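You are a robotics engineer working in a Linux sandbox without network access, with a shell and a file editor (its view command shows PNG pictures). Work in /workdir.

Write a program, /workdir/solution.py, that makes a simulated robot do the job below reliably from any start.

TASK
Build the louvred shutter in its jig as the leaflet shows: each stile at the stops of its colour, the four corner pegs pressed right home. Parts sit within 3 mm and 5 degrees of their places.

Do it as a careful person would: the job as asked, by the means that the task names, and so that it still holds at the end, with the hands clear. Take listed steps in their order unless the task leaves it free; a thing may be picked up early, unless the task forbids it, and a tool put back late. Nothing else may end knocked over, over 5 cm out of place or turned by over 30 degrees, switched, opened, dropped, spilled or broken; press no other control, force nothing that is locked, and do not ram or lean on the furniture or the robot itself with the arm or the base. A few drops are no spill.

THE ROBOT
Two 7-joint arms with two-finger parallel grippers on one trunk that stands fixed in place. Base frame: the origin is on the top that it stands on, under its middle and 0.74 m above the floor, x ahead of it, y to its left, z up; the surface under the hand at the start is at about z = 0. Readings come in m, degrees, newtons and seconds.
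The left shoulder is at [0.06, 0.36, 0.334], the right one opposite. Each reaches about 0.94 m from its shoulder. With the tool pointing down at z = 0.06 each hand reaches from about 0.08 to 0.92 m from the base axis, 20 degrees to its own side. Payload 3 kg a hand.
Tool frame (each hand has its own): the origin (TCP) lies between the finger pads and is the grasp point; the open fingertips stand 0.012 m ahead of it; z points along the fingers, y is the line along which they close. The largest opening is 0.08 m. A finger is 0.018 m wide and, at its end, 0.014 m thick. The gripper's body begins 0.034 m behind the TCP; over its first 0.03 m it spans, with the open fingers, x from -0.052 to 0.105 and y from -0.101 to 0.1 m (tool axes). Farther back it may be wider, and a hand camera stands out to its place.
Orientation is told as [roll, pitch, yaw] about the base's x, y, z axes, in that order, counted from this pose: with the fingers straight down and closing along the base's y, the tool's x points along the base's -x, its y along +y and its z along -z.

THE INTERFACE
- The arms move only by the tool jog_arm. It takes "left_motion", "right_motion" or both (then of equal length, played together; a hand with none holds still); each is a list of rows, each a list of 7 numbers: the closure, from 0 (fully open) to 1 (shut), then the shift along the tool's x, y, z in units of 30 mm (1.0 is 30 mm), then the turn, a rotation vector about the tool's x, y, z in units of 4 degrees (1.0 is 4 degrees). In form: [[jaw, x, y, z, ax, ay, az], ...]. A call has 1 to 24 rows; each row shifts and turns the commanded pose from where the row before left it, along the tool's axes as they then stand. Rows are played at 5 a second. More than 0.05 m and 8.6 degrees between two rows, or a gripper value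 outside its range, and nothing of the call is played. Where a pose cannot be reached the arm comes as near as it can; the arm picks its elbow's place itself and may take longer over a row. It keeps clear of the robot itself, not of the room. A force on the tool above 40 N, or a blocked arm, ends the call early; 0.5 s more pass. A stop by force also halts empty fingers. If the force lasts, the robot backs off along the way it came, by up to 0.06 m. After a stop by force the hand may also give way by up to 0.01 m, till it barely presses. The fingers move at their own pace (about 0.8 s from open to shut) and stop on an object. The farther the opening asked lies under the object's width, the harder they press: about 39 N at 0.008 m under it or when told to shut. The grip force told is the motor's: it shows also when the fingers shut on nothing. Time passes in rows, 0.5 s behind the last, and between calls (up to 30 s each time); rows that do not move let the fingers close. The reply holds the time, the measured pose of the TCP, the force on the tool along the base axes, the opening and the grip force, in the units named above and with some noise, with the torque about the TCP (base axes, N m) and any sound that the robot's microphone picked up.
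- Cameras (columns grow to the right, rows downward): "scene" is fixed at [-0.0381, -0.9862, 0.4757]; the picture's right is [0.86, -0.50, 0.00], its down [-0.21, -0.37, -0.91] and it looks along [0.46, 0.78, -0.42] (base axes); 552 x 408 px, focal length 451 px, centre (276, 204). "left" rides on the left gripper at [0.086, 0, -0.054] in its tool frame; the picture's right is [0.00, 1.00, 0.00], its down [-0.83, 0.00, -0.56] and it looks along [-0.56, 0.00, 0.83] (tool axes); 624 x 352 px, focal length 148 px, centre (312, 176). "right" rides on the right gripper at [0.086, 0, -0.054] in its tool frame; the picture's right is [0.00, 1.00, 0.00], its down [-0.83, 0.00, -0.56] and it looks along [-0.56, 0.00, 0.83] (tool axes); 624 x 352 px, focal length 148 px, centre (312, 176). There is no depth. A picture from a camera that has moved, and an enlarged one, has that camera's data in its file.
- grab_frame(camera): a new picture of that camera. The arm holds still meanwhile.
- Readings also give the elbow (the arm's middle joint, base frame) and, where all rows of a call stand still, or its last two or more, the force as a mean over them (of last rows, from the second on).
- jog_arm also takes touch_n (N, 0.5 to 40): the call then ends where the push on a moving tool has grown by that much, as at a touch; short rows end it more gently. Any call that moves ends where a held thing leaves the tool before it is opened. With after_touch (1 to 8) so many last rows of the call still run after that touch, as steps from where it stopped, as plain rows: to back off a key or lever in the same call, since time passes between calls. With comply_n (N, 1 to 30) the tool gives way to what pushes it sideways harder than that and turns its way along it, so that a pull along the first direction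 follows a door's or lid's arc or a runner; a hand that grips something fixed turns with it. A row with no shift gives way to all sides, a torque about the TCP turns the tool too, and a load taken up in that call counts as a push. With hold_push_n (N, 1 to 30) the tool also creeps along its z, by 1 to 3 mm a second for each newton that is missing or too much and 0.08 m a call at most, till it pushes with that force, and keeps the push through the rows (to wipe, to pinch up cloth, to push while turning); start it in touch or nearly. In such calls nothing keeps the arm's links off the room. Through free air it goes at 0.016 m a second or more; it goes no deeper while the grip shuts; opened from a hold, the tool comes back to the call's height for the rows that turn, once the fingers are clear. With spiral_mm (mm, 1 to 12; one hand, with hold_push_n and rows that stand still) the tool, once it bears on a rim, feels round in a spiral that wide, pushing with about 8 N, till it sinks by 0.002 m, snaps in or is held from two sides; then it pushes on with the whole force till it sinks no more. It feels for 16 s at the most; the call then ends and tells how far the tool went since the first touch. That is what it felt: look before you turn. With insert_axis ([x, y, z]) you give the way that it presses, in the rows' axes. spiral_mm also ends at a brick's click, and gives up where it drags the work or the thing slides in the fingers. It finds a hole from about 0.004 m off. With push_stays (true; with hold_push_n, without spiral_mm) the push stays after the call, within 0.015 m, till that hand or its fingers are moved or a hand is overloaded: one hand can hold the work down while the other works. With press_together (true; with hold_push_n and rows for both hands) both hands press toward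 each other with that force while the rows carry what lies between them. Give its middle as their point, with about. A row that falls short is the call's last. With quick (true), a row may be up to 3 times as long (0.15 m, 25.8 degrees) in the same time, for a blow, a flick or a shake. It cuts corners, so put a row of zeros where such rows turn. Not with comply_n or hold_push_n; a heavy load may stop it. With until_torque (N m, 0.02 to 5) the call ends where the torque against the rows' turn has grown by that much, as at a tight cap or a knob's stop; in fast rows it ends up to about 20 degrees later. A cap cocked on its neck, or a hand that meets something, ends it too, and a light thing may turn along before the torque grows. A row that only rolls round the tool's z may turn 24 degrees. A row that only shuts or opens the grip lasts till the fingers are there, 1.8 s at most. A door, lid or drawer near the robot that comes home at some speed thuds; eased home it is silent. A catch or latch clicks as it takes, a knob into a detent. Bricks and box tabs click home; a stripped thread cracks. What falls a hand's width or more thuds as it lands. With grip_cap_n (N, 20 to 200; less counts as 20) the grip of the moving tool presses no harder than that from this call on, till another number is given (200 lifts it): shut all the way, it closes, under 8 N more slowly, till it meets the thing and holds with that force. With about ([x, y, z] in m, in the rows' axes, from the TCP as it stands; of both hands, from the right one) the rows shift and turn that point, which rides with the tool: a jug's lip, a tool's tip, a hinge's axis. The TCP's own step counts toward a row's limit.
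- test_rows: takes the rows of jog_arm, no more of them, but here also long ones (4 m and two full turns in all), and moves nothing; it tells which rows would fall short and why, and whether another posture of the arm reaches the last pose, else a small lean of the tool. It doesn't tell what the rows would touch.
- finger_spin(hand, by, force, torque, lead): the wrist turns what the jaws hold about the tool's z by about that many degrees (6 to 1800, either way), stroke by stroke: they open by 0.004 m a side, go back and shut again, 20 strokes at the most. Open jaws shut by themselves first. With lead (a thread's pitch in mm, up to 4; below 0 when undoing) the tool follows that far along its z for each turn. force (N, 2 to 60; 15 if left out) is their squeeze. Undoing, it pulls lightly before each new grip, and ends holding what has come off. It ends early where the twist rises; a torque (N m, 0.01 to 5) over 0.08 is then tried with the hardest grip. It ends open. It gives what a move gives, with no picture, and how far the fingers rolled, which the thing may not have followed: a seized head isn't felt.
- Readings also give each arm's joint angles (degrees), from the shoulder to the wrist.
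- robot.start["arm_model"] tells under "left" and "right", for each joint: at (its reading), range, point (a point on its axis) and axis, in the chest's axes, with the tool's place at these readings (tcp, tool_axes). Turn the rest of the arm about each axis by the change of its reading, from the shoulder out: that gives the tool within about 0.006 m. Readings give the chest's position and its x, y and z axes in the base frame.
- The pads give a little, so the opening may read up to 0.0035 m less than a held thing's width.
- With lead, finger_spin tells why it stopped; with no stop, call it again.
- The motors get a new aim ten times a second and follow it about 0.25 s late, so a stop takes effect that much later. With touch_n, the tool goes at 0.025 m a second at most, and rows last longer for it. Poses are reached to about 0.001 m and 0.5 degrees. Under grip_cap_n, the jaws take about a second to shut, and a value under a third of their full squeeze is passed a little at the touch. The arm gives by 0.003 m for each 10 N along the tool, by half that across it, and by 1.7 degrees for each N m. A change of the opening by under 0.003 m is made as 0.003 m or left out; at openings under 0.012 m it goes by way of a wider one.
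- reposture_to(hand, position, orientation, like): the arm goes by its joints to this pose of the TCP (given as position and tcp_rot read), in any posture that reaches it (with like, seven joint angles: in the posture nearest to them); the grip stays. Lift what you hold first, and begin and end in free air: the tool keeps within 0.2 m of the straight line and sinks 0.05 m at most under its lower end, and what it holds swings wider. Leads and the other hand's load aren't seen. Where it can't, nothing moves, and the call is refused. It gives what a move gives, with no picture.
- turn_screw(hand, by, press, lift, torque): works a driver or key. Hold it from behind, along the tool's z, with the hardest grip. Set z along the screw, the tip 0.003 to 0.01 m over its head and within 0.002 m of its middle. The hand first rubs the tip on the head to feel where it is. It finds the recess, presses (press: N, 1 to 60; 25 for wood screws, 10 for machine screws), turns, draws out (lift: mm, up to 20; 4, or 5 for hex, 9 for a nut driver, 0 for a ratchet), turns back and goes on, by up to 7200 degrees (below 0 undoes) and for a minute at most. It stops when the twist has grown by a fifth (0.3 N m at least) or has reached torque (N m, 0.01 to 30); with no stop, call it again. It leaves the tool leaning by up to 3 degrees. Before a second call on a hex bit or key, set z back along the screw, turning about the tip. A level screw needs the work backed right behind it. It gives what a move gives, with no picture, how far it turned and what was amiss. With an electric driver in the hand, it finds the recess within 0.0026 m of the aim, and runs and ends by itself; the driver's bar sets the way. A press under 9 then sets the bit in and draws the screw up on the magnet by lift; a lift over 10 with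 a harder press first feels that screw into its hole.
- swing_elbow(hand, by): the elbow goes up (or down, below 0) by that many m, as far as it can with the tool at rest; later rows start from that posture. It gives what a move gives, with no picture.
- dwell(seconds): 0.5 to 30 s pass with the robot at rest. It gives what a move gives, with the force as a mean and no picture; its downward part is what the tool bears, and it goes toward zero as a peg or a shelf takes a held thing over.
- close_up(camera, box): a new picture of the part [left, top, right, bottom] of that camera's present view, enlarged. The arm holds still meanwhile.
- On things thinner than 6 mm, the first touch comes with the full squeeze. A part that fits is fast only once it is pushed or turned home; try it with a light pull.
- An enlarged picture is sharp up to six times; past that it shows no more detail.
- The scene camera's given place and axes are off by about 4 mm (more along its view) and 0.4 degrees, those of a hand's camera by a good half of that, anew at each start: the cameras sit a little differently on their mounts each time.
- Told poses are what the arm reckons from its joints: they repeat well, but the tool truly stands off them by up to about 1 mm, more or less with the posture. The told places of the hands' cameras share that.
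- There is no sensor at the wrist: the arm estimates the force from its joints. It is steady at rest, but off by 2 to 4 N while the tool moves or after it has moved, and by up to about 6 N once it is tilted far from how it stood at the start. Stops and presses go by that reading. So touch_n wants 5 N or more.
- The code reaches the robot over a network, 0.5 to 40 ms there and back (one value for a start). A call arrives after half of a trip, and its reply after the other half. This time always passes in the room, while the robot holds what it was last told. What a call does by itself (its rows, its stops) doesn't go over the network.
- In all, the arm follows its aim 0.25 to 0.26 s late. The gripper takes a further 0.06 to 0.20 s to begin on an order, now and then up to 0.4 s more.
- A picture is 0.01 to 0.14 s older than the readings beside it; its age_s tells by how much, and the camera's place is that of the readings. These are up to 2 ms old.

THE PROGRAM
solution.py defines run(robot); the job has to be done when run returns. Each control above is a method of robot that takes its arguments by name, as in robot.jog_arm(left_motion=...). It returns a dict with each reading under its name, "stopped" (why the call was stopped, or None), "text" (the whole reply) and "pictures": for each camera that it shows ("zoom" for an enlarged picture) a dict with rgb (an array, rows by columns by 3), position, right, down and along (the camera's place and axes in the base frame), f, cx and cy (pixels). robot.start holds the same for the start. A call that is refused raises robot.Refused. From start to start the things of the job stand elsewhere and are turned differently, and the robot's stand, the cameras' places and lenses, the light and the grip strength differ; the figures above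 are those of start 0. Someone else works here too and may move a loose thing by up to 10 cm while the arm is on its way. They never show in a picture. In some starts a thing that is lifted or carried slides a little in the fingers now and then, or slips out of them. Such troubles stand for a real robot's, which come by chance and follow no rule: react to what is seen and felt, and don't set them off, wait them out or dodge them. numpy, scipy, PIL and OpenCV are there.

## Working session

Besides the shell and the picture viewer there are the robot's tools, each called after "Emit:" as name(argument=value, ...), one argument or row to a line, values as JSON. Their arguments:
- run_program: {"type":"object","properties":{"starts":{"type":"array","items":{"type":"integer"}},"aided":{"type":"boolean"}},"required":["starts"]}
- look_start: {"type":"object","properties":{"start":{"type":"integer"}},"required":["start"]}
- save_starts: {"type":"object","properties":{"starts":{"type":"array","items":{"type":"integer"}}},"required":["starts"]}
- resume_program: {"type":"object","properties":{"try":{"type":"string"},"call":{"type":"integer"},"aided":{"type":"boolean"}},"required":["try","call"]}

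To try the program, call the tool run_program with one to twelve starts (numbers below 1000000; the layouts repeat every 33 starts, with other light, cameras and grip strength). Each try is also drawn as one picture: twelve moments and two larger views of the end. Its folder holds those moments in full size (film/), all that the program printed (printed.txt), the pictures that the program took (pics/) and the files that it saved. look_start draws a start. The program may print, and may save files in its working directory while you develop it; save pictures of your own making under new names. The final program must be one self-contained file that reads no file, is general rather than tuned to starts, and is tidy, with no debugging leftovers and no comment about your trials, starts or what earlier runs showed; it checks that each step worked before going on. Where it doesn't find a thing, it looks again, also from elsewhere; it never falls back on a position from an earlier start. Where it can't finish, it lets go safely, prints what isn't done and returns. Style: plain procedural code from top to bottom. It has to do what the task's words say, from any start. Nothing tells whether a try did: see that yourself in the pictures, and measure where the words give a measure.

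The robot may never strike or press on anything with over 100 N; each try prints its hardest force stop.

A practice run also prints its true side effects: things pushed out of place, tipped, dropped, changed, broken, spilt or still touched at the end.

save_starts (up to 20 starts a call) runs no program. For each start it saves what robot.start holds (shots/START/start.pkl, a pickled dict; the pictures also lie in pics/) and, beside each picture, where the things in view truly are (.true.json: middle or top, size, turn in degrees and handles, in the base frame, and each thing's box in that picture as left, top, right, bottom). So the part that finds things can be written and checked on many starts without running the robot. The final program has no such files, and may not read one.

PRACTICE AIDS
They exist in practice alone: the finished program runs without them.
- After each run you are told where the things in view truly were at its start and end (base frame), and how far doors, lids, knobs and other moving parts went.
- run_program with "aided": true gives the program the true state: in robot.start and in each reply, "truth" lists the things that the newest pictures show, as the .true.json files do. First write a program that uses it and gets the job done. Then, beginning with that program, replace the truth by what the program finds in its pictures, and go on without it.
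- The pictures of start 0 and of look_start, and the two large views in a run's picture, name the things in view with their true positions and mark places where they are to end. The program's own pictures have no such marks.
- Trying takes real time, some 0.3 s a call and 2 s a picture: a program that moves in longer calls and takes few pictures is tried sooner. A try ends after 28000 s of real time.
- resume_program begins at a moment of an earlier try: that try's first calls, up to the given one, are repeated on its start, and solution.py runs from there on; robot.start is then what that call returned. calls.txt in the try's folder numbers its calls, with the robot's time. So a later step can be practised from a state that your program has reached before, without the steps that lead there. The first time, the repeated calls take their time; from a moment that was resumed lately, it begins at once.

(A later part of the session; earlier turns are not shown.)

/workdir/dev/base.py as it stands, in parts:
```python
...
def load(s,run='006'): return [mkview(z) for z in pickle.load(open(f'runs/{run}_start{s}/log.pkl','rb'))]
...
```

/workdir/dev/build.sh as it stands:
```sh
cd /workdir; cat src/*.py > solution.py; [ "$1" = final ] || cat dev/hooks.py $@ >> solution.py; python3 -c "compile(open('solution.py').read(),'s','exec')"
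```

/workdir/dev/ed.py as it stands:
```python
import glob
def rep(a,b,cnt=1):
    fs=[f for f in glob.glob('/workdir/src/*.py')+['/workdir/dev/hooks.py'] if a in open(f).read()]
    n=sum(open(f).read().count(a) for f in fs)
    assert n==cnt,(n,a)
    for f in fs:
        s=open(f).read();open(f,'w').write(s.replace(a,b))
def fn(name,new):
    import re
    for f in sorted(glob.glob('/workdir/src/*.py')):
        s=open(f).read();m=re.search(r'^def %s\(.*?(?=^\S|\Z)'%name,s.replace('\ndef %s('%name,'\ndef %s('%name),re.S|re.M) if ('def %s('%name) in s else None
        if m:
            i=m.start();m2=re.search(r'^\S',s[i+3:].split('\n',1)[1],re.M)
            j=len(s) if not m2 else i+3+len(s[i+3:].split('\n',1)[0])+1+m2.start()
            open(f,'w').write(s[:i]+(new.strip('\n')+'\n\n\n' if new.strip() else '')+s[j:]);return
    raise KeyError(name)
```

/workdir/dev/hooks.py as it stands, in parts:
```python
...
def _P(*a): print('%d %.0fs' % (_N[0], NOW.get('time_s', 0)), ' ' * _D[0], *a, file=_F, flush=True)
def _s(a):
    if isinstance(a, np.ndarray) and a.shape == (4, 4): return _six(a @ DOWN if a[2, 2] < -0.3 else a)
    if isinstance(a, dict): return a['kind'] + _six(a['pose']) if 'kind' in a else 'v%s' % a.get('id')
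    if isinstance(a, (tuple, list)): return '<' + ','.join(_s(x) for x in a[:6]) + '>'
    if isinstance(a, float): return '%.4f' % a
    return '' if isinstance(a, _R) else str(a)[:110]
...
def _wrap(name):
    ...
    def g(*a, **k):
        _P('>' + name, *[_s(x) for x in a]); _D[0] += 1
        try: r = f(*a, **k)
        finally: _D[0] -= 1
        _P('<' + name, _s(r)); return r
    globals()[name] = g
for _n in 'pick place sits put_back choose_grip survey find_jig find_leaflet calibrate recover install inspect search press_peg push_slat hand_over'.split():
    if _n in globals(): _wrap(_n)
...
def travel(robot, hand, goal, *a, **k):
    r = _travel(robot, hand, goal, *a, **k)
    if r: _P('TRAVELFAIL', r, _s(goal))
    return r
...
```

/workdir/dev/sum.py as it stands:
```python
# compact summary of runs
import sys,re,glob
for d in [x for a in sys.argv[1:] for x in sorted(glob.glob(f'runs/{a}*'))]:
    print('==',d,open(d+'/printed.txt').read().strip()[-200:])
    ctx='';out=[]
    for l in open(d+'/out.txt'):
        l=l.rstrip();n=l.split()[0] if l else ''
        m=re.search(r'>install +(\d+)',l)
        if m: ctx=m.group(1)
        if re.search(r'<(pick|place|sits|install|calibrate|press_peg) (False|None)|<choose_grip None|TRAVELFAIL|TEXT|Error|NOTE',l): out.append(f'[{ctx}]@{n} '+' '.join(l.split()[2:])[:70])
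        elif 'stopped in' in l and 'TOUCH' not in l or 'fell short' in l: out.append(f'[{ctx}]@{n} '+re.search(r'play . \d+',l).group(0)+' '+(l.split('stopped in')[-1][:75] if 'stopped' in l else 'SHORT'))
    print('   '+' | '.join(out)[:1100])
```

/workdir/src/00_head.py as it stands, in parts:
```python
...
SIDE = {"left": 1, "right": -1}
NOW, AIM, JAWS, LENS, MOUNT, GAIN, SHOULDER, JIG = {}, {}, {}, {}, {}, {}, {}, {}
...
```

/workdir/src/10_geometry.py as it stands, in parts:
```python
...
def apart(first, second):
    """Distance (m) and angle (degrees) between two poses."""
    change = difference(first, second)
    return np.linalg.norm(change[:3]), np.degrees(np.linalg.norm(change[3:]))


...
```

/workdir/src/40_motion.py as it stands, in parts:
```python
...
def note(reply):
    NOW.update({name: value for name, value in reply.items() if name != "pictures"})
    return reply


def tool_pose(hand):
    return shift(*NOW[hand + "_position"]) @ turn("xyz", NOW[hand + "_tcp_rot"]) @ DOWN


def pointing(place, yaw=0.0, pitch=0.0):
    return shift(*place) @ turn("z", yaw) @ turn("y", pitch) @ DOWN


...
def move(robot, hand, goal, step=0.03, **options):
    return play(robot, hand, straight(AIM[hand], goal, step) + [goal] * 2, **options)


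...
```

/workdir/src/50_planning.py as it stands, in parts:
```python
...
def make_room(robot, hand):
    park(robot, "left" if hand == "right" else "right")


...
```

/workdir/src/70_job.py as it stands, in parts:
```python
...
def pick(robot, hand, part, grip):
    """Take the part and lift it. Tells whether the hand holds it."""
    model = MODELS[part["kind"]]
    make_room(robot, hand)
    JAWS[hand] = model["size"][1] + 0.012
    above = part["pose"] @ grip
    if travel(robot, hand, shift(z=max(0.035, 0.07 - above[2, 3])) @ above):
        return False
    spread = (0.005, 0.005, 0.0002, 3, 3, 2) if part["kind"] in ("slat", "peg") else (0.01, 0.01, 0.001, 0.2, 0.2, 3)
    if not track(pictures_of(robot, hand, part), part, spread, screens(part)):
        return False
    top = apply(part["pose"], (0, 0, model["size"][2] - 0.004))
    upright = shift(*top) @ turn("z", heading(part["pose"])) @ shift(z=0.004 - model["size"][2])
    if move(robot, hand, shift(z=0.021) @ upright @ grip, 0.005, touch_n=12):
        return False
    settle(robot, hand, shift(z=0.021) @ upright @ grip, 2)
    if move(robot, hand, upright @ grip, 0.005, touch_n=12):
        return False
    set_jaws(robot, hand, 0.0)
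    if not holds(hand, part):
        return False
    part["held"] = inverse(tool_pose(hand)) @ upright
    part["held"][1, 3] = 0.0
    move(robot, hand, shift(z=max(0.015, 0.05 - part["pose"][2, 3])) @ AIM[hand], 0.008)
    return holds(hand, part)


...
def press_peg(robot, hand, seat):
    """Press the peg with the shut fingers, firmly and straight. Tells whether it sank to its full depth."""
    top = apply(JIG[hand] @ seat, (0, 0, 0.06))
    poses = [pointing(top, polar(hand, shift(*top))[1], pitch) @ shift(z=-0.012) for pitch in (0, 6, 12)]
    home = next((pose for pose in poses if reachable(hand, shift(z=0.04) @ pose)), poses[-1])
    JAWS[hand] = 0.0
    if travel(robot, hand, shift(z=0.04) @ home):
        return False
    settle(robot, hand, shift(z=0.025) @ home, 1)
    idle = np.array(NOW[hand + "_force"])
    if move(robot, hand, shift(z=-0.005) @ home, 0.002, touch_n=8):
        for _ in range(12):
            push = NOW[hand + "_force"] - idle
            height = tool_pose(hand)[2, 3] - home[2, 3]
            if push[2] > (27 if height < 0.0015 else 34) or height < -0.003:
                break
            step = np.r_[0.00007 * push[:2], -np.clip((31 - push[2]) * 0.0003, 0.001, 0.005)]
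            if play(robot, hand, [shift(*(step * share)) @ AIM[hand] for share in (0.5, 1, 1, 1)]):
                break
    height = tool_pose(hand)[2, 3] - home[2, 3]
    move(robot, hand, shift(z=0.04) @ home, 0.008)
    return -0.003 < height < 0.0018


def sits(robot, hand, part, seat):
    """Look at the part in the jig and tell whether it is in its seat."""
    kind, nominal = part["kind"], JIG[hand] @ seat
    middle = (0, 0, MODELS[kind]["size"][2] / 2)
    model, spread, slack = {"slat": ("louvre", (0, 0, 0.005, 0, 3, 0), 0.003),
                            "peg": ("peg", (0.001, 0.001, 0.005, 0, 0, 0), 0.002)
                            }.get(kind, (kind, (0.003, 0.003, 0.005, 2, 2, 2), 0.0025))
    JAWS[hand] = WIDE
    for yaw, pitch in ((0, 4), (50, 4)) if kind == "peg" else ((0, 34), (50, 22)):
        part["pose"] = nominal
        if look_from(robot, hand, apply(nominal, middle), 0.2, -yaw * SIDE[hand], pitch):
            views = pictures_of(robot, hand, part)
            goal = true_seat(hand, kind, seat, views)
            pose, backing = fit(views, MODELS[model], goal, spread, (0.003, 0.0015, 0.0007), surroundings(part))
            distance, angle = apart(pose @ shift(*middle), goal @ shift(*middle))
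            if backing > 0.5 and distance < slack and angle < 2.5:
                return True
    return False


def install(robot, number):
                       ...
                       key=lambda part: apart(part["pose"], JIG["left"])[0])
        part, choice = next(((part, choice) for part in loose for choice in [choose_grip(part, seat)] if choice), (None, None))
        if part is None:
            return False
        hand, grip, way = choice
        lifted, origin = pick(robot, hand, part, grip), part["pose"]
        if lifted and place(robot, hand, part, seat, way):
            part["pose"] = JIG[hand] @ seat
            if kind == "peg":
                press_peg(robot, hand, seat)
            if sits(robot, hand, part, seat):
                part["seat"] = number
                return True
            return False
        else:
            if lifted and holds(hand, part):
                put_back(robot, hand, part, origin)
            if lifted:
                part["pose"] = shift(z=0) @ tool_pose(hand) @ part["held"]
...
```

```bash
cd /workdir && for a in "0 396" "2 179" "3 408" "4 88"; do set -- $a; grep -B4 -A5 -E "^$2 .*<pick" runs/013_start$1/out.txt | grep -v -E ">s"| cut -c1-150; echo; done; grep -h "fell short" runs/013_start*/out.txt | grep play| cut -c1-200; python3 -c "
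import pickle;print(pickle.load(open('shots/0/start.pkl','rb'))['arm_model']['right']['range'])"; grep -h -o -E "play r.*q\[.*" runs/013_start2/out.txt | sed -E 's/err.*q/q/' | awk 'NR%3==0'
```

```text
396 608s    fit#100 cover strip [395, 396] [393.3 502.3 0.0 0.0 0.0 4.4] d (-2.1 0.3 -0.0 -0.0 0.0 -0.0) sup 0.00
396 608s    fit#101 cover strip [395, 396] [410.7 502.0 0.1 0.0 0.0 4.1] d (0.4 -1.2 -0.0 0.0 0.0 -0.3) sup 0.02
396 608s    fit#102 cover strip [395, 396] [392.4 505.6 0.2 0.0 -0.0 3.0] d (4.4 4.2 0.1 0.0 -0.0 -1.4) sup 0.00
396 608s    fit#103 cover strip [395, 396] [418.0 508.7 0.1 0.0 -0.0 3.8] d (0.1 5.0 0.0 -0.0 -0.0 -0.6) sup 0.02
396 608s   <pick False
397 611s   play l 10 [402.9 502.5 110.0 0.0 0.0 4.4] err (-0.4 1.0 -3.5 -0.5 -0.1 -0.0) F [0.4, -0.7, -0.2] o 48.0   
398 613s     play l 10 [481.0 503.0 307.7 0.0 34.0 0.0] err (-1.8 2.6 -2.3 -0.4 -0.2 0.2) F [2.2, -1.4, -3.8] o 79.9   
400 613s     fit#104 cover strip [400] [438.6 575.6 -0.1 0.0 -0.0 3.5] d (1.5 -1.0 -0.1 0.0 -0.0 1.0) sup 1.00

179 235s    fit#48 rail [178, 179] [448.9 -320.8 -0.2 0.0 0.0 81.7] d (1.9 -4.1 -0.1 -0.0 -0.0 -1.7) sup 0.13
179 235s    fit#49 rail [178, 179] [451.4 -304.6 -0.1 0.0 0.0 83.1] d (2.7 -2.8 0.1 -0.0 -0.0 -0.3) sup 0.07
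179 235s    fit#50 rail [178, 179] [448.8 -321.0 -0.2 0.0 0.0 81.7] d (2.7 3.1 0.0 0.0 -0.0 -1.7) sup 0.11
179 235s    fit#51 rail [178, 179] [451.7 -303.0 -0.6 0.0 0.0 83.1] d (2.1 -8.7 -0.4 0.0 -0.0 -0.3) sup 0.04
179 235s   <pick False
180 238s   play r 10 [447.8 -309.3 114.8 0.0 0.0 83.4] err (0.5 -0.1 -0.1 0.0 0.3 0.0) F [-1.6, -1.3, 0.6] o 52.0   
181 242s     play r 16 [527.4 -308.7 306.6 0.0 34.0 0.0] err (0.5 -0.8 -0.2 0.1 0.1 0.1) F [-1.8, -0.9, -0.3] o 80.0   q[ 17  10 -13 108   4  96   3]
183 242s     fit#52 rail [183] [492.4 -361.9 0.2 0.0 -0.0 82.7] d (0.7 1.3 0.2 0.0 0.0 0.2) sup 1.00

403 601s    fit#94 cover strip [402, 403] [302.8 393.6 -1.1 0.0 0.0 -1.3] d (0.5 -2.0 -0.4 0.0 0.0 -0.1) sup 1.00
404 604s    play l 12 [302.9 393.6 34.6 0.0 18.0 -1.3] err (-0.3 0.9 0.1 -0.2 0.0 0.4) F [-1.4, 1.0, -1.8] o 47.9 {'touch_n': 12}  
407 608s    settled (-0.5 -0.1 0.4 -0.2 0.0 -0.1)
408 610s    play l 9 [302.9 393.6 13.6 0.0 18.0 -1.3] err (-0.5 0.3 1.0 -0.2 0.0 -0.1) F [-0.9, 0.3, 0.7] o 47.7 {'touch_n': 12} stopped in row 8 (lef
408 610s   <pick False
409 612s   play l 9 [302.4 393.9 54.6 -0.2 18.0 -1.5] err (0.0 0.2 -0.5 0.0 0.0 0.0) F [-1.5, -0.9, -0.5] o 47.9   
410 615s     play l 11 [382.3 394.1 307.9 0.0 34.0 0.0] err (0.3 -0.1 0.0 -0.1 0.1 0.1) F [-1.9, 0.8, -3.2] o 79.8   
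412 615s     fit#95 cover strip [412] [302.6 395.3 -0.7 0.0 0.0 178.8] d (1.1 -0.8 -0.7 -0.0 -0.0 1.3) sup 1.00

88 110s    fit#31 blue stile [87, 88] [266.8 265.5 -0.0 -0.0 -0.0 -0.7] d (-2.1 2.8 0.0 0.0 -0.0 1.0) sup 0.05
88 110s    fit#32 blue stile [87, 88] [286.1 264.6 2.2 -0.0 0.1 -0.3] d (2.2 2.3 2.3 0.0 0.1 1.5) sup 0.12
88 110s    fit#33 blue stile [87, 88] [257.5 265.6 -0.1 -0.0 -0.0 -0.7] d (-3.9 2.7 -0.1 0.0 0.0 1.1) sup 0.11
88 110s    fit#34 blue stile [87, 88] [291.4 265.4 -2.2 -0.0 -0.1 -0.4] d (0.0 3.4 -2.1 -0.0 -0.1 1.3) sup 0.11
88 110s   <pick False
89 114s   play l 10 [290.8 262.1 110.0 -0.0 18.0 -1.8] err (-0.6 0.1 -0.6 0.2 -0.1 -0.1) F [-1.0, -2.3, -0.3] o 47.9   
90 116s     play l 10 [354.9 262.9 307.8 0.0 34.0 0.0] err (-0.5 -0.0 -0.1 -0.1 0.0 -0.0) F [-0.7, -2.1, -0.6] o 80.1   
92 116s     fit#35 blue stile [92] [320.1 287.0 0.1 0.0 -0.0 -1.2] d (0.8 0.5 0.1 0.0 -0.0 -1.2) sup 1.00

578 914s  play r 19 [420.0 -520.0 320.0 0.0 15.0 0.0] err (-130.7 371.2 -166.4 3.2 -7.3 45.7) F [-1.2, -0.6, -0.6] o 79.6  the arm fell short q[151  78 -97 160  73  85 -54]
642 1007s  play r 19 [420.0 -520.0 320.0 0.0 15.0 0.0] err (-131.7 372.7 -166.1 3.4 -7.4 46.2) F [0.8, 1.6, -0.5] o 79.6  the arm fell short q[151  79 -97 160  74  86 -54]
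530 886s  play r 19 [420.0 -520.0 320.0 0.0 15.0 0.0] err (-132.2 373.7 -167.7 3.0 -7.2 46.7) F [0.4, 2.2, -0.2] o 79.6  the arm fell short q[151  78 -97 160  73  85 -54]
[[-164.0, 164.0], [-99.0, 99.0], [-164.0, 164.0], [6.0, 174.0], [-164.0, 164.0], [-33.0, 179.0], [-209.0, 119.0]]
play r 17 [351.4 24.2 176.3 0.0 15.0 165.0] q[ 27   3  27 143 -29  33 -86]
play r 18 [379.5 -379.5 306.6 0.0 34.0 0.0] q[  9 -16 -12 138  -3  92   0]
play r 16 [527.4 -308.7 306.6 0.0 34.0 0.0] q[ 17  10 -13 108   4  96   3]
play r 29 [374.1 180.1 140.9 0.0 34.0 0.0] q[58 39 -7 90 31 76 38]
play r 22 [334.6 103.5 97.7 22.0 16.8 7.1] q[ 36  23  19 130  42  30  13]
play r 17 [288.8 -281.9 76.7 -0.0 22.0 0.2] q[ 27  -3 -10 169   9  36   7]
play r 24 [335.0 7.8 97.5 22.1 20.6 8.1] q[ 54  15  -7 140  54  40  -3]
play r 18 [288.2 -383.9 76.7 -0.0 22.0 0.2] q[ 40  -7 -49 171 -14  36   5]
play r 24 [335.4 -88.3 97.9 22.1 20.6 8.3] q[ 142  -22 -110  154   17   29   12]
play r 30 [308.8 -485.6 100.8 0.0 12.0 0.0] q[  98   18 -112  170   26   32  -41]
play r 21 [432.6 -120.3 137.3 0.2 -0.1 60.5] q[108  11 -72 148  22  30 -44]
play r 19 [420.0 -520.0 320.0 0.0 15.0 0.0] q[151  78 -97 160  73  85 -54]
```

```bash
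cd /workdir && python3 - <<'E'
exec(open('dev/ed.py').read())
fn('park','''
def unwind(robot, hand):
    """Turn the upper arm back, in free air, once it has wound itself up."""
    if abs(NOW[hand + "_joint angles"][2]) > 30 and not travel(robot, hand, pointing((0.4, 0.36 * SIDE[hand], 0.2), 0, 15)):
        angles = np.multiply(NOW[hand + "_joint angles"], (0, 0, 0, 1, 0, 1, 0))
        note(robot.reposture_to(hand=hand, position=NOW[hand + "_position"], orientation=NOW[hand + "_tcp_rot"],
                                like=angles.tolist()))
        AIM[hand] = tool_pose(hand)


def park(robot, hand):
    goal = pointing((0.42, 0.52 * SIDE[hand], 0.32), 0, 15)
    if apart(AIM[hand], goal)[0] > 0.02:
        unwind(robot, hand)
        travel(robot, hand, goal)
''')
rep('''    make_room(robot, hand)
    JAWS[hand] = model["size"][1] + 0.012''','''    make_room(robot, hand)
    unwind(robot, hand)
    JAWS[hand] = model["size"][1] + 0.012''')
rep('''    if move(robot, hand, upright @ grip, 0.005, touch_n=12):
        return False''','''    move(robot, hand, upright @ grip, 0.005, touch_n=12)
    if apart(tool_pose(hand), upright @ grip)[0] > 0.003:
        return False''')
rep('''            if kind == "peg":
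                press_peg(robot, hand, seat)
            if sits(robot, hand, part, seat):''','''            if press_peg(robot, hand, seat) if kind == "peg" else sits(robot, hand, part, seat):''')
rep('''    model, spread, slack = {"slat": ("louvre", (0, 0, 0.005, 0, 3, 0), 0.003),
                            "peg": ("peg", (0.001, 0.001, 0.005, 0, 0, 0), 0.002)
                            }.get(kind, (kind, (0.003, 0.003, 0.005, 2, 2, 2), 0.0025))''','''    model, spread = ("louvre", (0, 0, 0.005, 0, 3, 0)) if kind == "slat" else (kind, (0.003, 0.003, 0.005, 2, 2, 2))''')
rep('''((0, 4), (50, 4)) if kind == "peg" else ((0, 34), (50, 22))''','''((0, 34), (50, 22))''')
rep("distance < slack","distance < 0.0028")
rep("0.001, 0.005)]","0.001, 0.003)]")
rep("for _ in range(12):\n            push","for _ in range(16):\n            push")
rep("'pick place sits","'pick place unwind sits")
rep("_P('<' + name, _s(r))","_P('<' + name, _s(r), *([np.round(NOW[a[1] + '_joint angles'])] if name == 'unwind' else []))")
E
sed -i "s/|TEXT|/|TEXT(?! heard: snap)|/" dev/sum.py; sh dev/build.sh
```

```text
(no output)
```

Emit:
run_program(
  starts=[14,16,19,20,23,29],
)

```text
start 14: the program ran to its end; ended at 938 s after 563 calls; force stops 1, the hardest at 45 N; side effects: none; picture: runs/014_start14/film.png
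truly, at the start (base frame, m): front shutter stile middle [0.37, 0.345, 0.018], turned -175.0 degrees; cover strip middle [0.331, 0.421, 0.005], turned -2.0 degrees; shutter rail middle [0.436, -0.339, 0.023], turned -4.0 degrees; back shutter stile middle [0.33, 0.259, 0.018], turned 6.0 degrees; cover strip middle [0.325, 0.499, 0.005], turned -180.0 degrees; shutter rail middle [0.551, -0.337, 0.023], turned -20.0 degrees; louvre slat middle [0.29, -0.213, 0.023], turned -90.0 degrees; louvre slat middle [0.29, -0.247, 0.023], turned -90.0 degrees; louvre slat middle [0.29, -0.281, 0.023], turned -90.0 degrees; louvre slat middle [0.29, -0.315, 0.023], turned -90.0 degrees; louvre slat middle [0.29, -0.349, 0.023], turned -90.0 degrees; louvre slat middle [0.29, -0.383, 0.023], turned -90.0 degrees; louvre slat middle [0.29, -0.417, 0.023], turned -90.0 degrees; corner peg middle [0.267, -0.485, 0.034], turned -90.0 degrees; corner peg middle [0.309, -0.485, 0.034], turned -90.0 degrees; corner peg middle [0.351, -0.485, 0.034], turned -90.0 degrees
truly, at the end (base frame, m): front shutter stile middle [0.238, 0.03, 0.03], turned -90.0 degrees; cover strip middle [0.432, 0.03, 0.052], turned -90.0 degrees; shutter rail middle [0.335, 0.18, 0.035], turned 90.0 degrees; back shutter stile middle [0.432, 0.03, 0.03], turned -90.0 degrees; cover strip middle [0.238, 0.03, 0.052], turned 90.0 degrees; shutter rail middle [0.335, -0.12, 0.035], turned -90.0 degrees; louvre slat middle [0.335, 0.132, 0.032], turned 90.0 degrees; louvre slat middle [0.335, 0.1, 0.032], turned -90.0 degrees; louvre slat middle [0.335, 0.068, 0.032], turned -90.0 degrees; louvre slat middle [0.335, 0.036, 0.032], turned -90.0 degrees; louvre slat middle [0.334, 0.004, 0.032], turned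 -90.0 degrees; louvre slat middle [0.335, -0.028, 0.032], turned -90.0 degrees; louvre slat middle [0.334, -0.06, 0.032], turned -90.0 degrees; corner peg middle [0.238, -0.119, 0.045], turned 0.0 degrees; corner peg middle [0.432, 0.18, 0.045], turned 30.0 degrees; corner peg middle [0.432, -0.12, 0.045], turned -26.0 degrees

start 16: the program ran to its end; ended at 976 s after 604 calls; force stops 1, the hardest at 45 N; side effects: none; picture: runs/014_start16/film.png
truly, at the start (base frame, m): front shutter stile middle [0.37, 0.338, 0.018], turned -1.0 degrees; cover strip middle [0.336, 0.412, 0.005], turned -4.0 degrees; shutter rail middle [0.497, -0.073, 0.023], turned 2.0 degrees; back shutter stile middle [0.343, 0.275, 0.018], turned 2.0 degrees; cover strip middle [0.395, 0.528, 0.005], turned 167.0 degrees; shutter rail middle [0.503, -0.325, 0.023], turned -14.0 degrees; louvre slat middle [0.29, -0.213, 0.023], turned -90.0 degrees; louvre slat middle [0.29, -0.247, 0.023], turned -90.0 degrees; louvre slat middle [0.29, -0.281, 0.023], turned -90.0 degrees; louvre slat middle [0.29, -0.315, 0.023], turned -90.0 degrees; louvre slat middle [0.29, -0.349, 0.023], turned -90.0 degrees; louvre slat middle [0.29, -0.383, 0.023], turned -90.0 degrees; louvre slat middle [0.29, -0.417, 0.023], turned -90.0 degrees; corner peg middle [0.267, -0.485, 0.034], turned -90.0 degrees; corner peg middle [0.309, -0.485, 0.034], turned -90.0 degrees; corner peg middle [0.351, -0.485, 0.034], turned -90.0 degrees
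truly, at the end (base frame, m): front shutter stile middle [0.238, 0.03, 0.03], turned -90.0 degrees; cover strip middle [0.432, 0.03, 0.052], turned -90.0 degrees; shutter rail middle [0.335, 0.18, 0.035], turned 90.0 degrees; back shutter stile middle [0.432, 0.03, 0.03], turned -90.0 degrees; cover strip middle [0.239, 0.03, 0.052], turned 90.0 degrees; shutter rail middle [0.335, -0.12, 0.035], turned -90.0 degrees; louvre slat middle [0.335, 0.132, 0.032], turned 90.0 degrees; louvre slat middle [0.335, 0.1, 0.032], turned -90.0 degrees; louvre slat middle [0.335, 0.068, 0.032], turned -90.0 degrees; louvre slat middle [0.335, 0.036, 0.032], turned -90.0 degrees; louvre slat middle [0.335, 0.004, 0.032], turned -90.0 degrees; louvre slat middle [0.335, -0.028, 0.032], turned -90.0 degrees; louvre slat middle [0.335, -0.06, 0.032], turned -90.0 degrees; corner peg middle [0.239, -0.119, 0.045], turned -2.0 degrees; corner peg middle [0.432, 0.18, 0.045], turned -1.0 degrees; corner peg middle [0.432, -0.12, 0.045], turned -27.0 degrees

start 19: the program ran to its end; ended at 112 s after 91 calls; force stops 0; side effects: none; picture: runs/014_start19/film.png
truly, at the start (base frame, m): front shutter stile middle [0.378, 0.339, 0.018], turned 1.0 degrees; cover strip middle [0.303, 0.425, 0.005], turned 1.0 degrees; shutter rail middle [0.433, -0.309, 0.023], turned -1.0 degrees; back shutter stile middle [0.282, 0.25, 0.018], turned -2.0 degrees; cover strip middle [0.441, 0.543, 0.005], turned 22.0 degrees; shutter rail middle [0.694, -0.347, 0.023], turned 160.0 degrees; louvre slat middle [0.29, -0.213, 0.023], turned -90.0 degrees; louvre slat middle [0.29, -0.247, 0.023], turned -90.0 degrees; louvre slat middle [0.29, -0.281, 0.023],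 turned -90.0 degrees; louvre slat middle [0.29, -0.315, 0.023], turned -90.0 degrees; louvre slat middle [0.29, -0.349, 0.023], turned -90.0 degrees; louvre slat middle [0.29, -0.383, 0.023], turned -90.0 degrees; louvre slat middle [0.29, -0.417, 0.023], turned -90.0 degrees; corner peg middle [0.267, -0.485, 0.034], turned -90.0 degrees; corner peg middle [0.309, -0.485, 0.034], turned -90.0 degrees; corner peg middle [0.351, -0.485, 0.034], turned -90.0 degrees
truly, at the end (base frame, m): front shutter stile middle [0.378, 0.339, 0.018], turned 1.0 degrees; cover strip middle [0.303, 0.425, 0.005], turned 1.0 degrees; shutter rail middle [0.433, -0.309, 0.023], turned -1.0 degrees; back shutter stile middle [0.282, 0.25, 0.018], turned -2.0 degrees; cover strip middle [0.441, 0.543, 0.005], turned 22.0 degrees; shutter rail middle [0.694, -0.347, 0.023], turned 160.0 degrees; louvre slat middle [0.29, -0.213, 0.023], turned -90.0 degrees; louvre slat middle [0.29, -0.247, 0.023], turned -90.0 degrees; louvre slat middle [0.29, -0.281, 0.023], turned -90.0 degrees; louvre slat middle [0.29, -0.315, 0.023], turned -90.0 degrees; louvre slat middle [0.29, -0.349, 0.023], turned -90.0 degrees; louvre slat middle [0.29, -0.383, 0.023], turned -90.0 degrees; louvre slat middle [0.29, -0.417, 0.023], turned -90.0 degrees; corner peg middle [0.267, -0.485, 0.034], turned -90.0 degrees; corner peg middle [0.309, -0.485, 0.034], turned -90.0 degrees; corner peg middle [0.351, -0.485, 0.034], turned -90.0 degrees
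failed 0 blue stile

start 20: the program ran to its end; ended at 959 s after 588 calls; force stops 1, the hardest at 40 N; side effects: none; picture: runs/014_start20/film.png
truly, at the start (base frame, m): front shutter stile middle [0.378, 0.337, 0.018], turned -1.0 degrees; cover strip middle [0.364, 0.416, 0.005], turned 0.0 degrees; shutter rail middle [0.431, -0.316, 0.023], turned 5.0 degrees; back shutter stile middle [0.37, 0.275, 0.018], turned 0.0 degrees; cover strip middle [0.315, 0.495, 0.005], turned 8.0 degrees; shutter rail middle [0.577, -0.353, 0.023], turned 40.0 degrees; louvre slat middle [0.29, -0.213, 0.023], turned -90.0 degrees; louvre slat middle [0.29, -0.247, 0.023], turned -90.0 degrees; louvre slat middle [0.29, -0.281, 0.023], turned -90.0 degrees; louvre slat middle [0.29, -0.315, 0.023], turned -90.0 degrees; louvre slat middle [0.29, -0.349, 0.023], turned -90.0 degrees; louvre slat middle [0.29, -0.383, 0.023], turned -90.0 degrees; louvre slat middle [0.29, -0.417, 0.023], turned -90.0 degrees; corner peg middle [0.309, -0.485, 0.034], turned -90.0 degrees; corner peg middle [0.351, -0.485, 0.034], turned -90.0 degrees; corner peg middle [0.393, -0.485, 0.034], turned -90.0 degrees
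truly, at the end (base frame, m): front shutter stile middle [0.238, 0.03, 0.03], turned -90.0 degrees; cover strip middle [0.432, 0.03, 0.052], turned -90.0 degrees; shutter rail middle [0.335, 0.18, 0.035], turned 90.0 degrees; back shutter stile middle [0.432, 0.03, 0.03], turned -90.0 degrees; cover strip middle [0.238, 0.03, 0.052], turned -90.0 degrees; shutter rail middle [0.335, -0.12, 0.035], turned 90.0 degrees; louvre slat middle [0.336, 0.132, 0.032], turned 90.0 degrees; louvre slat middle [0.334, 0.1, 0.032], turned -90.0 degrees; louvre slat middle [0.336, 0.068, 0.032], turned -90.0 degrees; louvre slat middle [0.336, 0.036, 0.032], turned -90.0 degrees; louvre slat middle [0.334, 0.004, 0.032], turned -90.0 degrees; louvre slat middle [0.335, -0.028, 0.032], turned -90.0 degrees; louvre slat middle [0.335, -0.06, 0.032], turned -90.0 degrees; corner peg middle [0.239, -0.119, 0.045], turned 0.0 degrees; corner peg middle [0.432, 0.18, 0.045], turned -1.0 degrees; corner peg middle [0.432, -0.119, 0.044], turned -30.0 degrees

start 23: the program ran to its end; ended at 937 s after 560 calls; force stops 1, the hardest at 42 N; side effects: none; picture: runs/014_start23/film.png
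truly, at the start (base frame, m): front shutter stile middle [0.37, 0.342, 0.018], turned -4.0 degrees; cover strip middle [0.365, 0.434, 0.005], turned 0.0 degrees; shutter rail middle [0.419, -0.282, 0.023], turned -1.0 degrees; back shutter stile middle [0.284, 0.255, 0.018], turned -179.0 degrees; cover strip middle [0.336, 0.533, 0.005], turned -170.0 degrees; shutter rail middle [0.365, -0.557, 0.023], turned -101.0 degrees; louvre slat middle [0.29, -0.213, 0.023], turned -90.0 degrees; louvre slat middle [0.29, -0.247, 0.023], turned -90.0 degrees; louvre slat middle [0.29, -0.281, 0.023], turned -90.0 degrees; louvre slat middle [0.29, -0.315, 0.023], turned -90.0 degrees; louvre slat middle [0.29, -0.349, 0.023], turned -90.0 degrees; louvre slat middle [0.29, -0.383, 0.023], turned -90.0 degrees; louvre slat middle [0.29, -0.417, 0.023], turned -90.0 degrees; corner peg middle [0.267, -0.485, 0.034], turned -90.0 degrees; corner peg middle [0.351, -0.485, 0.034], turned -90.0 degrees; corner peg middle [0.393, -0.485, 0.034], turned -90.0 degrees
truly, at the end (base frame, m): front shutter stile middle [0.238, 0.03, 0.03], turned -90.0 degrees; cover strip middle [0.432, 0.03, 0.052], turned -90.0 degrees; shutter rail middle [0.335, 0.18, 0.035], turned 90.0 degrees; back shutter stile middle [0.432, 0.03, 0.03], turned -90.0 degrees; cover strip middle [0.239, 0.03, 0.052], turned 90.0 degrees; shutter rail middle [0.335, -0.12, 0.035], turned -90.0 degrees; louvre slat middle [0.335, 0.132, 0.032], turned -90.0 degrees; louvre slat middle [0.335, 0.1, 0.032], turned -90.0 degrees; louvre slat middle [0.335, 0.068, 0.032], turned -90.0 degrees; louvre slat middle [0.335, 0.036, 0.032], turned -90.0 degrees; louvre slat middle [0.334, 0.004, 0.032], turned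 -90.0 degrees; louvre slat middle [0.334, -0.028, 0.032], turned -90.0 degrees; louvre slat middle [0.335, -0.06, 0.032], turned -90.0 degrees; corner peg middle [0.239, -0.119, 0.045], turned 2.0 degrees; corner peg middle [0.432, 0.18, 0.045], turned 1.0 degrees; corner peg middle [0.432, -0.12, 0.045], turned -28.0 degrees

start 29: the program ran to its end; ended at 247 s after 165 calls; force stops 1, the hardest at 40 N; side effects: none; picture: runs/014_start29/film.png
truly, at the start (base frame, m): front shutter stile middle [0.347, 0.328, 0.018], turned 0.0 degrees; cover strip middle [0.405, 0.574, 0.005], turned -177.0 degrees; shutter rail middle [0.439, -0.338, 0.023], turned -3.0 degrees; back shutter stile middle [0.298, 0.251, 0.018], turned -176.0 degrees; cover strip middle [0.292, 0.455, 0.005], turned -21.0 degrees; shutter rail middle [0.551, -0.352, 0.023], turned -173.0 degrees; louvre slat middle [0.29, -0.213, 0.023], turned -90.0 degrees; louvre slat middle [0.29, -0.247, 0.023], turned -90.0 degrees; louvre slat middle [0.29, -0.281, 0.023], turned -90.0 degrees; louvre slat middle [0.29, -0.315, 0.023], turned -90.0 degrees; louvre slat middle [0.29, -0.349, 0.023], turned -90.0 degrees; louvre slat middle [0.29, -0.383, 0.023], turned -90.0 degrees; louvre slat middle [0.29, -0.417, 0.023], turned -90.0 degrees; corner peg middle [0.267, -0.485, 0.034], turned -90.0 degrees; corner peg middle [0.309, -0.485, 0.034], turned -90.0 degrees; corner peg middle [0.351, -0.485, 0.034], turned -90.0 degrees
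truly, at the end (base frame, m): front shutter stile middle [0.347, 0.328, 0.018], turned 0.0 degrees; cover strip middle [0.405, 0.574, 0.005], turned -177.0 degrees; shutter rail middle [0.439, -0.338, 0.023], turned -3.0 degrees; back shutter stile middle [0.342, 0.21, 0.045], turned -126.0 degrees; cover strip middle [0.292, 0.455, 0.005], turned -21.0 degrees; shutter rail middle [0.551, -0.352, 0.023], turned -173.0 degrees; louvre slat middle [0.29, -0.213, 0.023], turned -90.0 degrees; louvre slat middle [0.29, -0.247, 0.023], turned -90.0 degrees; louvre slat middle [0.29, -0.281, 0.023], turned -90.0 degrees; louvre slat middle [0.29, -0.315, 0.023], turned -90.0 degrees; louvre slat middle [0.29, -0.349, 0.023], turned -90.0 degrees; louvre slat middle [0.29, -0.383, 0.023], turned -90.0 degrees; louvre slat middle [0.29, -0.417, 0.023], turned -90.0 degrees; corner peg middle [0.267, -0.485, 0.034], turned -90.0 degrees; corner peg middle [0.309, -0.485, 0.034], turned -90.0 degrees; corner peg middle [0.351, -0.485, 0.034], turned -90.0 degrees
failed 0 blue stile
```

```bash
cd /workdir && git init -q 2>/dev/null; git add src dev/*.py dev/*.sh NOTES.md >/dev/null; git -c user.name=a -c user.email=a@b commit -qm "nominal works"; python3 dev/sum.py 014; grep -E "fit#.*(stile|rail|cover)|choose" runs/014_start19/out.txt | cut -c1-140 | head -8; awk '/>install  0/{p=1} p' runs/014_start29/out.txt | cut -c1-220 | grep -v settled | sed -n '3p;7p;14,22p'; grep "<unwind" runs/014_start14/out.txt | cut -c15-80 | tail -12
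```

```text
== runs/014_start14 
   [1]@128 play l 11  row 10 (left hand): the held thing left the tool | [1]@128 <pick False | [2]@171 play r 11  row 8 (right hand): the held thing left the tool | [2]@171 <pick False | [14]@505 play r 4  row 3 (right hand): the force on the tool passed its limit at 45 N (the re
== runs/014_start16 
   [0]@93 play l 25  row 8 (left hand): the held thing left the tool q[ 27   0  -4 159  -1  28  | [0]@93 TRAVELFAIL stopped in row 8 (left hand): the held thing left the tool; | [0]@93 <place False | [11]@422 play l 26  row 4 (left hand): the held thing left the tool q[ -4  -5  -4 167  -8  29  | [11]@422 TRAVELFAIL stopped in row 4 (left hand): the held thing left the tool; | [11]@422 <place False | [16]@602 play r 4  row 3 (right hand): the force on the tool passed its limit at 45 N (the re
== runs/014_start19 failed 0 blue stile
   [0]@90 <choose_grip None | [0]@90 <install False
== runs/014_start20 
   [1]@133 play l 6  row 2 (left hand): the force on the tool passed its limit at 40 N (the rea
== runs/014_start23 
   [16]@558 play r 4  row 4 (right hand): the force on the tool passed its limit at 42 N (the re
== runs/014_start29 failed 0 blue stile
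   [0]@124 <place False | [0]@125 play l 23  row 21 (left hand): the held thing left the tool q[  72  -10  -56  170  -1 | [0]@125 TRAVELFAIL stopped in row 21 (left hand): the held thing left the tool | [0]@126 play l 24  row 13 (left hand): the force on the tool passed its limit at 40 N (the re | [0]@164 <install False
27 36s   fit#2 blue stile [27] [281.3 249.8 -0.4 -0.0 0.0 -2.0] d (-0.4 0.8 -0.4 -0.0 0.0 0.5) sup 0.95
28 36s   fit#3 red stile [28] [377.3 339.7 -0.2 0.0 0.0 1.5] d (-0.7 -0.3 -0.2 0.0 0.0 1.5) sup 0.69
29 36s   fit#4 rail [29] [350.3 420.2 -0.0 0.0 0.0 0.9] d (2.8 -2.6 -0.0 0.0 0.0 -1.6) sup 0.14
30 36s   fit#5 rail [30] [393.7 518.4 -0.1 -0.0 -0.0 22.3] d (-1.3 1.8 -0.1 -0.0 -0.0 -0.2) sup 0.40
31 36s   fit#6 rail [31] [220.6 418.1 0.0 0.0 0.0 1.0] d (-1.4 -5.9 0.0 0.0 0.0 1.0) sup 0.18
32 36s   fit#7 cover strip [32] [302.4 425.4 -0.2 0.0 -0.0 0.9] d (-0.6 1.4 -0.2 0.0 -0.0 0.9) sup 1.00
33 36s   fit#8 cover strip [33] [440.0 543.4 -0.1 0.0 0.0 22.3] d (0.2 1.7 -0.1 0.0 0.0 -0.2) sup 0.66
39 44s   fit#12 rail [39] [403.0 518.4 0.0 0.0 0.0 22.3] d (-3.0 -0.5 0.0 0.0 0.0 -0.2) sup 0.28
92 110s   <choose_grip <left,[-17.5 0.0 31.8 0.0 -12.0 0.0],[0.0 0.0 0.0 0.0 0.0 0.0]>
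93 116s    play r 7 [420.0 -520.0 320.0 0.0 15.0 0.0] err (-0.1 0.3 -0.8 -0.1 0.1 0.1) F [0.9, -0.1, -3.4] o 80.0   
103 132s    play l 4 [316.0 252.4 31.6 0.0 -12.0 -176.3] err (-0.2 0.3 -0.0 -0.0 0.1 -0.2) F [-0.7, 0.8, -0.6] o 35.8   
104 134s    play l 11 [316.0 252.4 81.8 0.0 -12.0 -176.3] err (-0.1 0.7 -0.3 0.1 0.0 -0.2) F [-1.4, 0.4, -2.8] o 35.8   
104 134s   <pick True
104 134s   >place  left blue stile[298.6 251.2 -0.2 0.1 0.1 -176.3] [97.0 0.0 12.0 0.0 0.0 -90.0] [0.0 0.0 0.0 0.0 0.0 0.0]
105 140s    play l 24 [432.2 47.3 109.9 0.1 -12.1 -90.3] err (-0.3 0.5 -0.2 -0.0 0.2 -0.3) F [-1.9, 0.7, -1.1] o 35.8   q[ 92  20 -49 140  56  29 -95]
107 140s    fit#39 blue stile [106, 107] [432.1 29.2 77.9 0.4 -0.1 -90.4] d (0.4 -1.3 0.0 -0.1 -0.5 0.0) sup 0.89
108 142s    play l 6 [432.4 48.5 94.9 -0.4 -12.0 -90.2] err (0.1 0.1 0.0 0.1 0.2 -0.2) F [-1.7, 0.4, -0.4] o 35.8   
109 145s    play l 22 [432.4 48.6 42.9 -0.4 -12.0 -90.2] err (-1.1 -1.4 25.4 0.2 0.3 -0.2) F [-1.8, -3.5, 0.2] o 35.8 {'touch_n': 8} stopped in row 12 (left hand): TOUCH 
110 147s    play l 6 [432.4 46.5 66.7 -0.4 -12.0 -90.2] err (0.1 0.8 1.0 -0.3 -0.2 0.2) F [-7.8, -1.9, 5.5] o 35.8   
nwind None [ 50.  23.  -6. 117.  27.  69.  27.]
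nwind None [ 56.  20. -15. 122.  29.  69.  23.]
nwind None [ 66.  19. -28. 126.  31.  70.  18.]
nwind None [  0. -16.   0. 155.  -0.  56.   0.]
nwind None [  1. -15.  -1. 155.  -1.  56.   1.]
nwind None [ 22.  26.  12. 108.  13.  75.  27.]
nwind None [ 29.   5.  18. 141.  26.  62.  30.]
nwind None [-10. -18. -11. 137.  -9.  75. -17.]
nwind None [ 46.  34.  11. 103.  -9.  44.   5.]
nwind None [ 52.  23.  20. 123. -12.  36.   8.]
nwind None [ 28.   5.   5. 149.  -1.  26.   0.]
ind None [ 40. -15.  17. 170.   9.  30.  -6.]bash: git: command not found
bash: git: command not found
```

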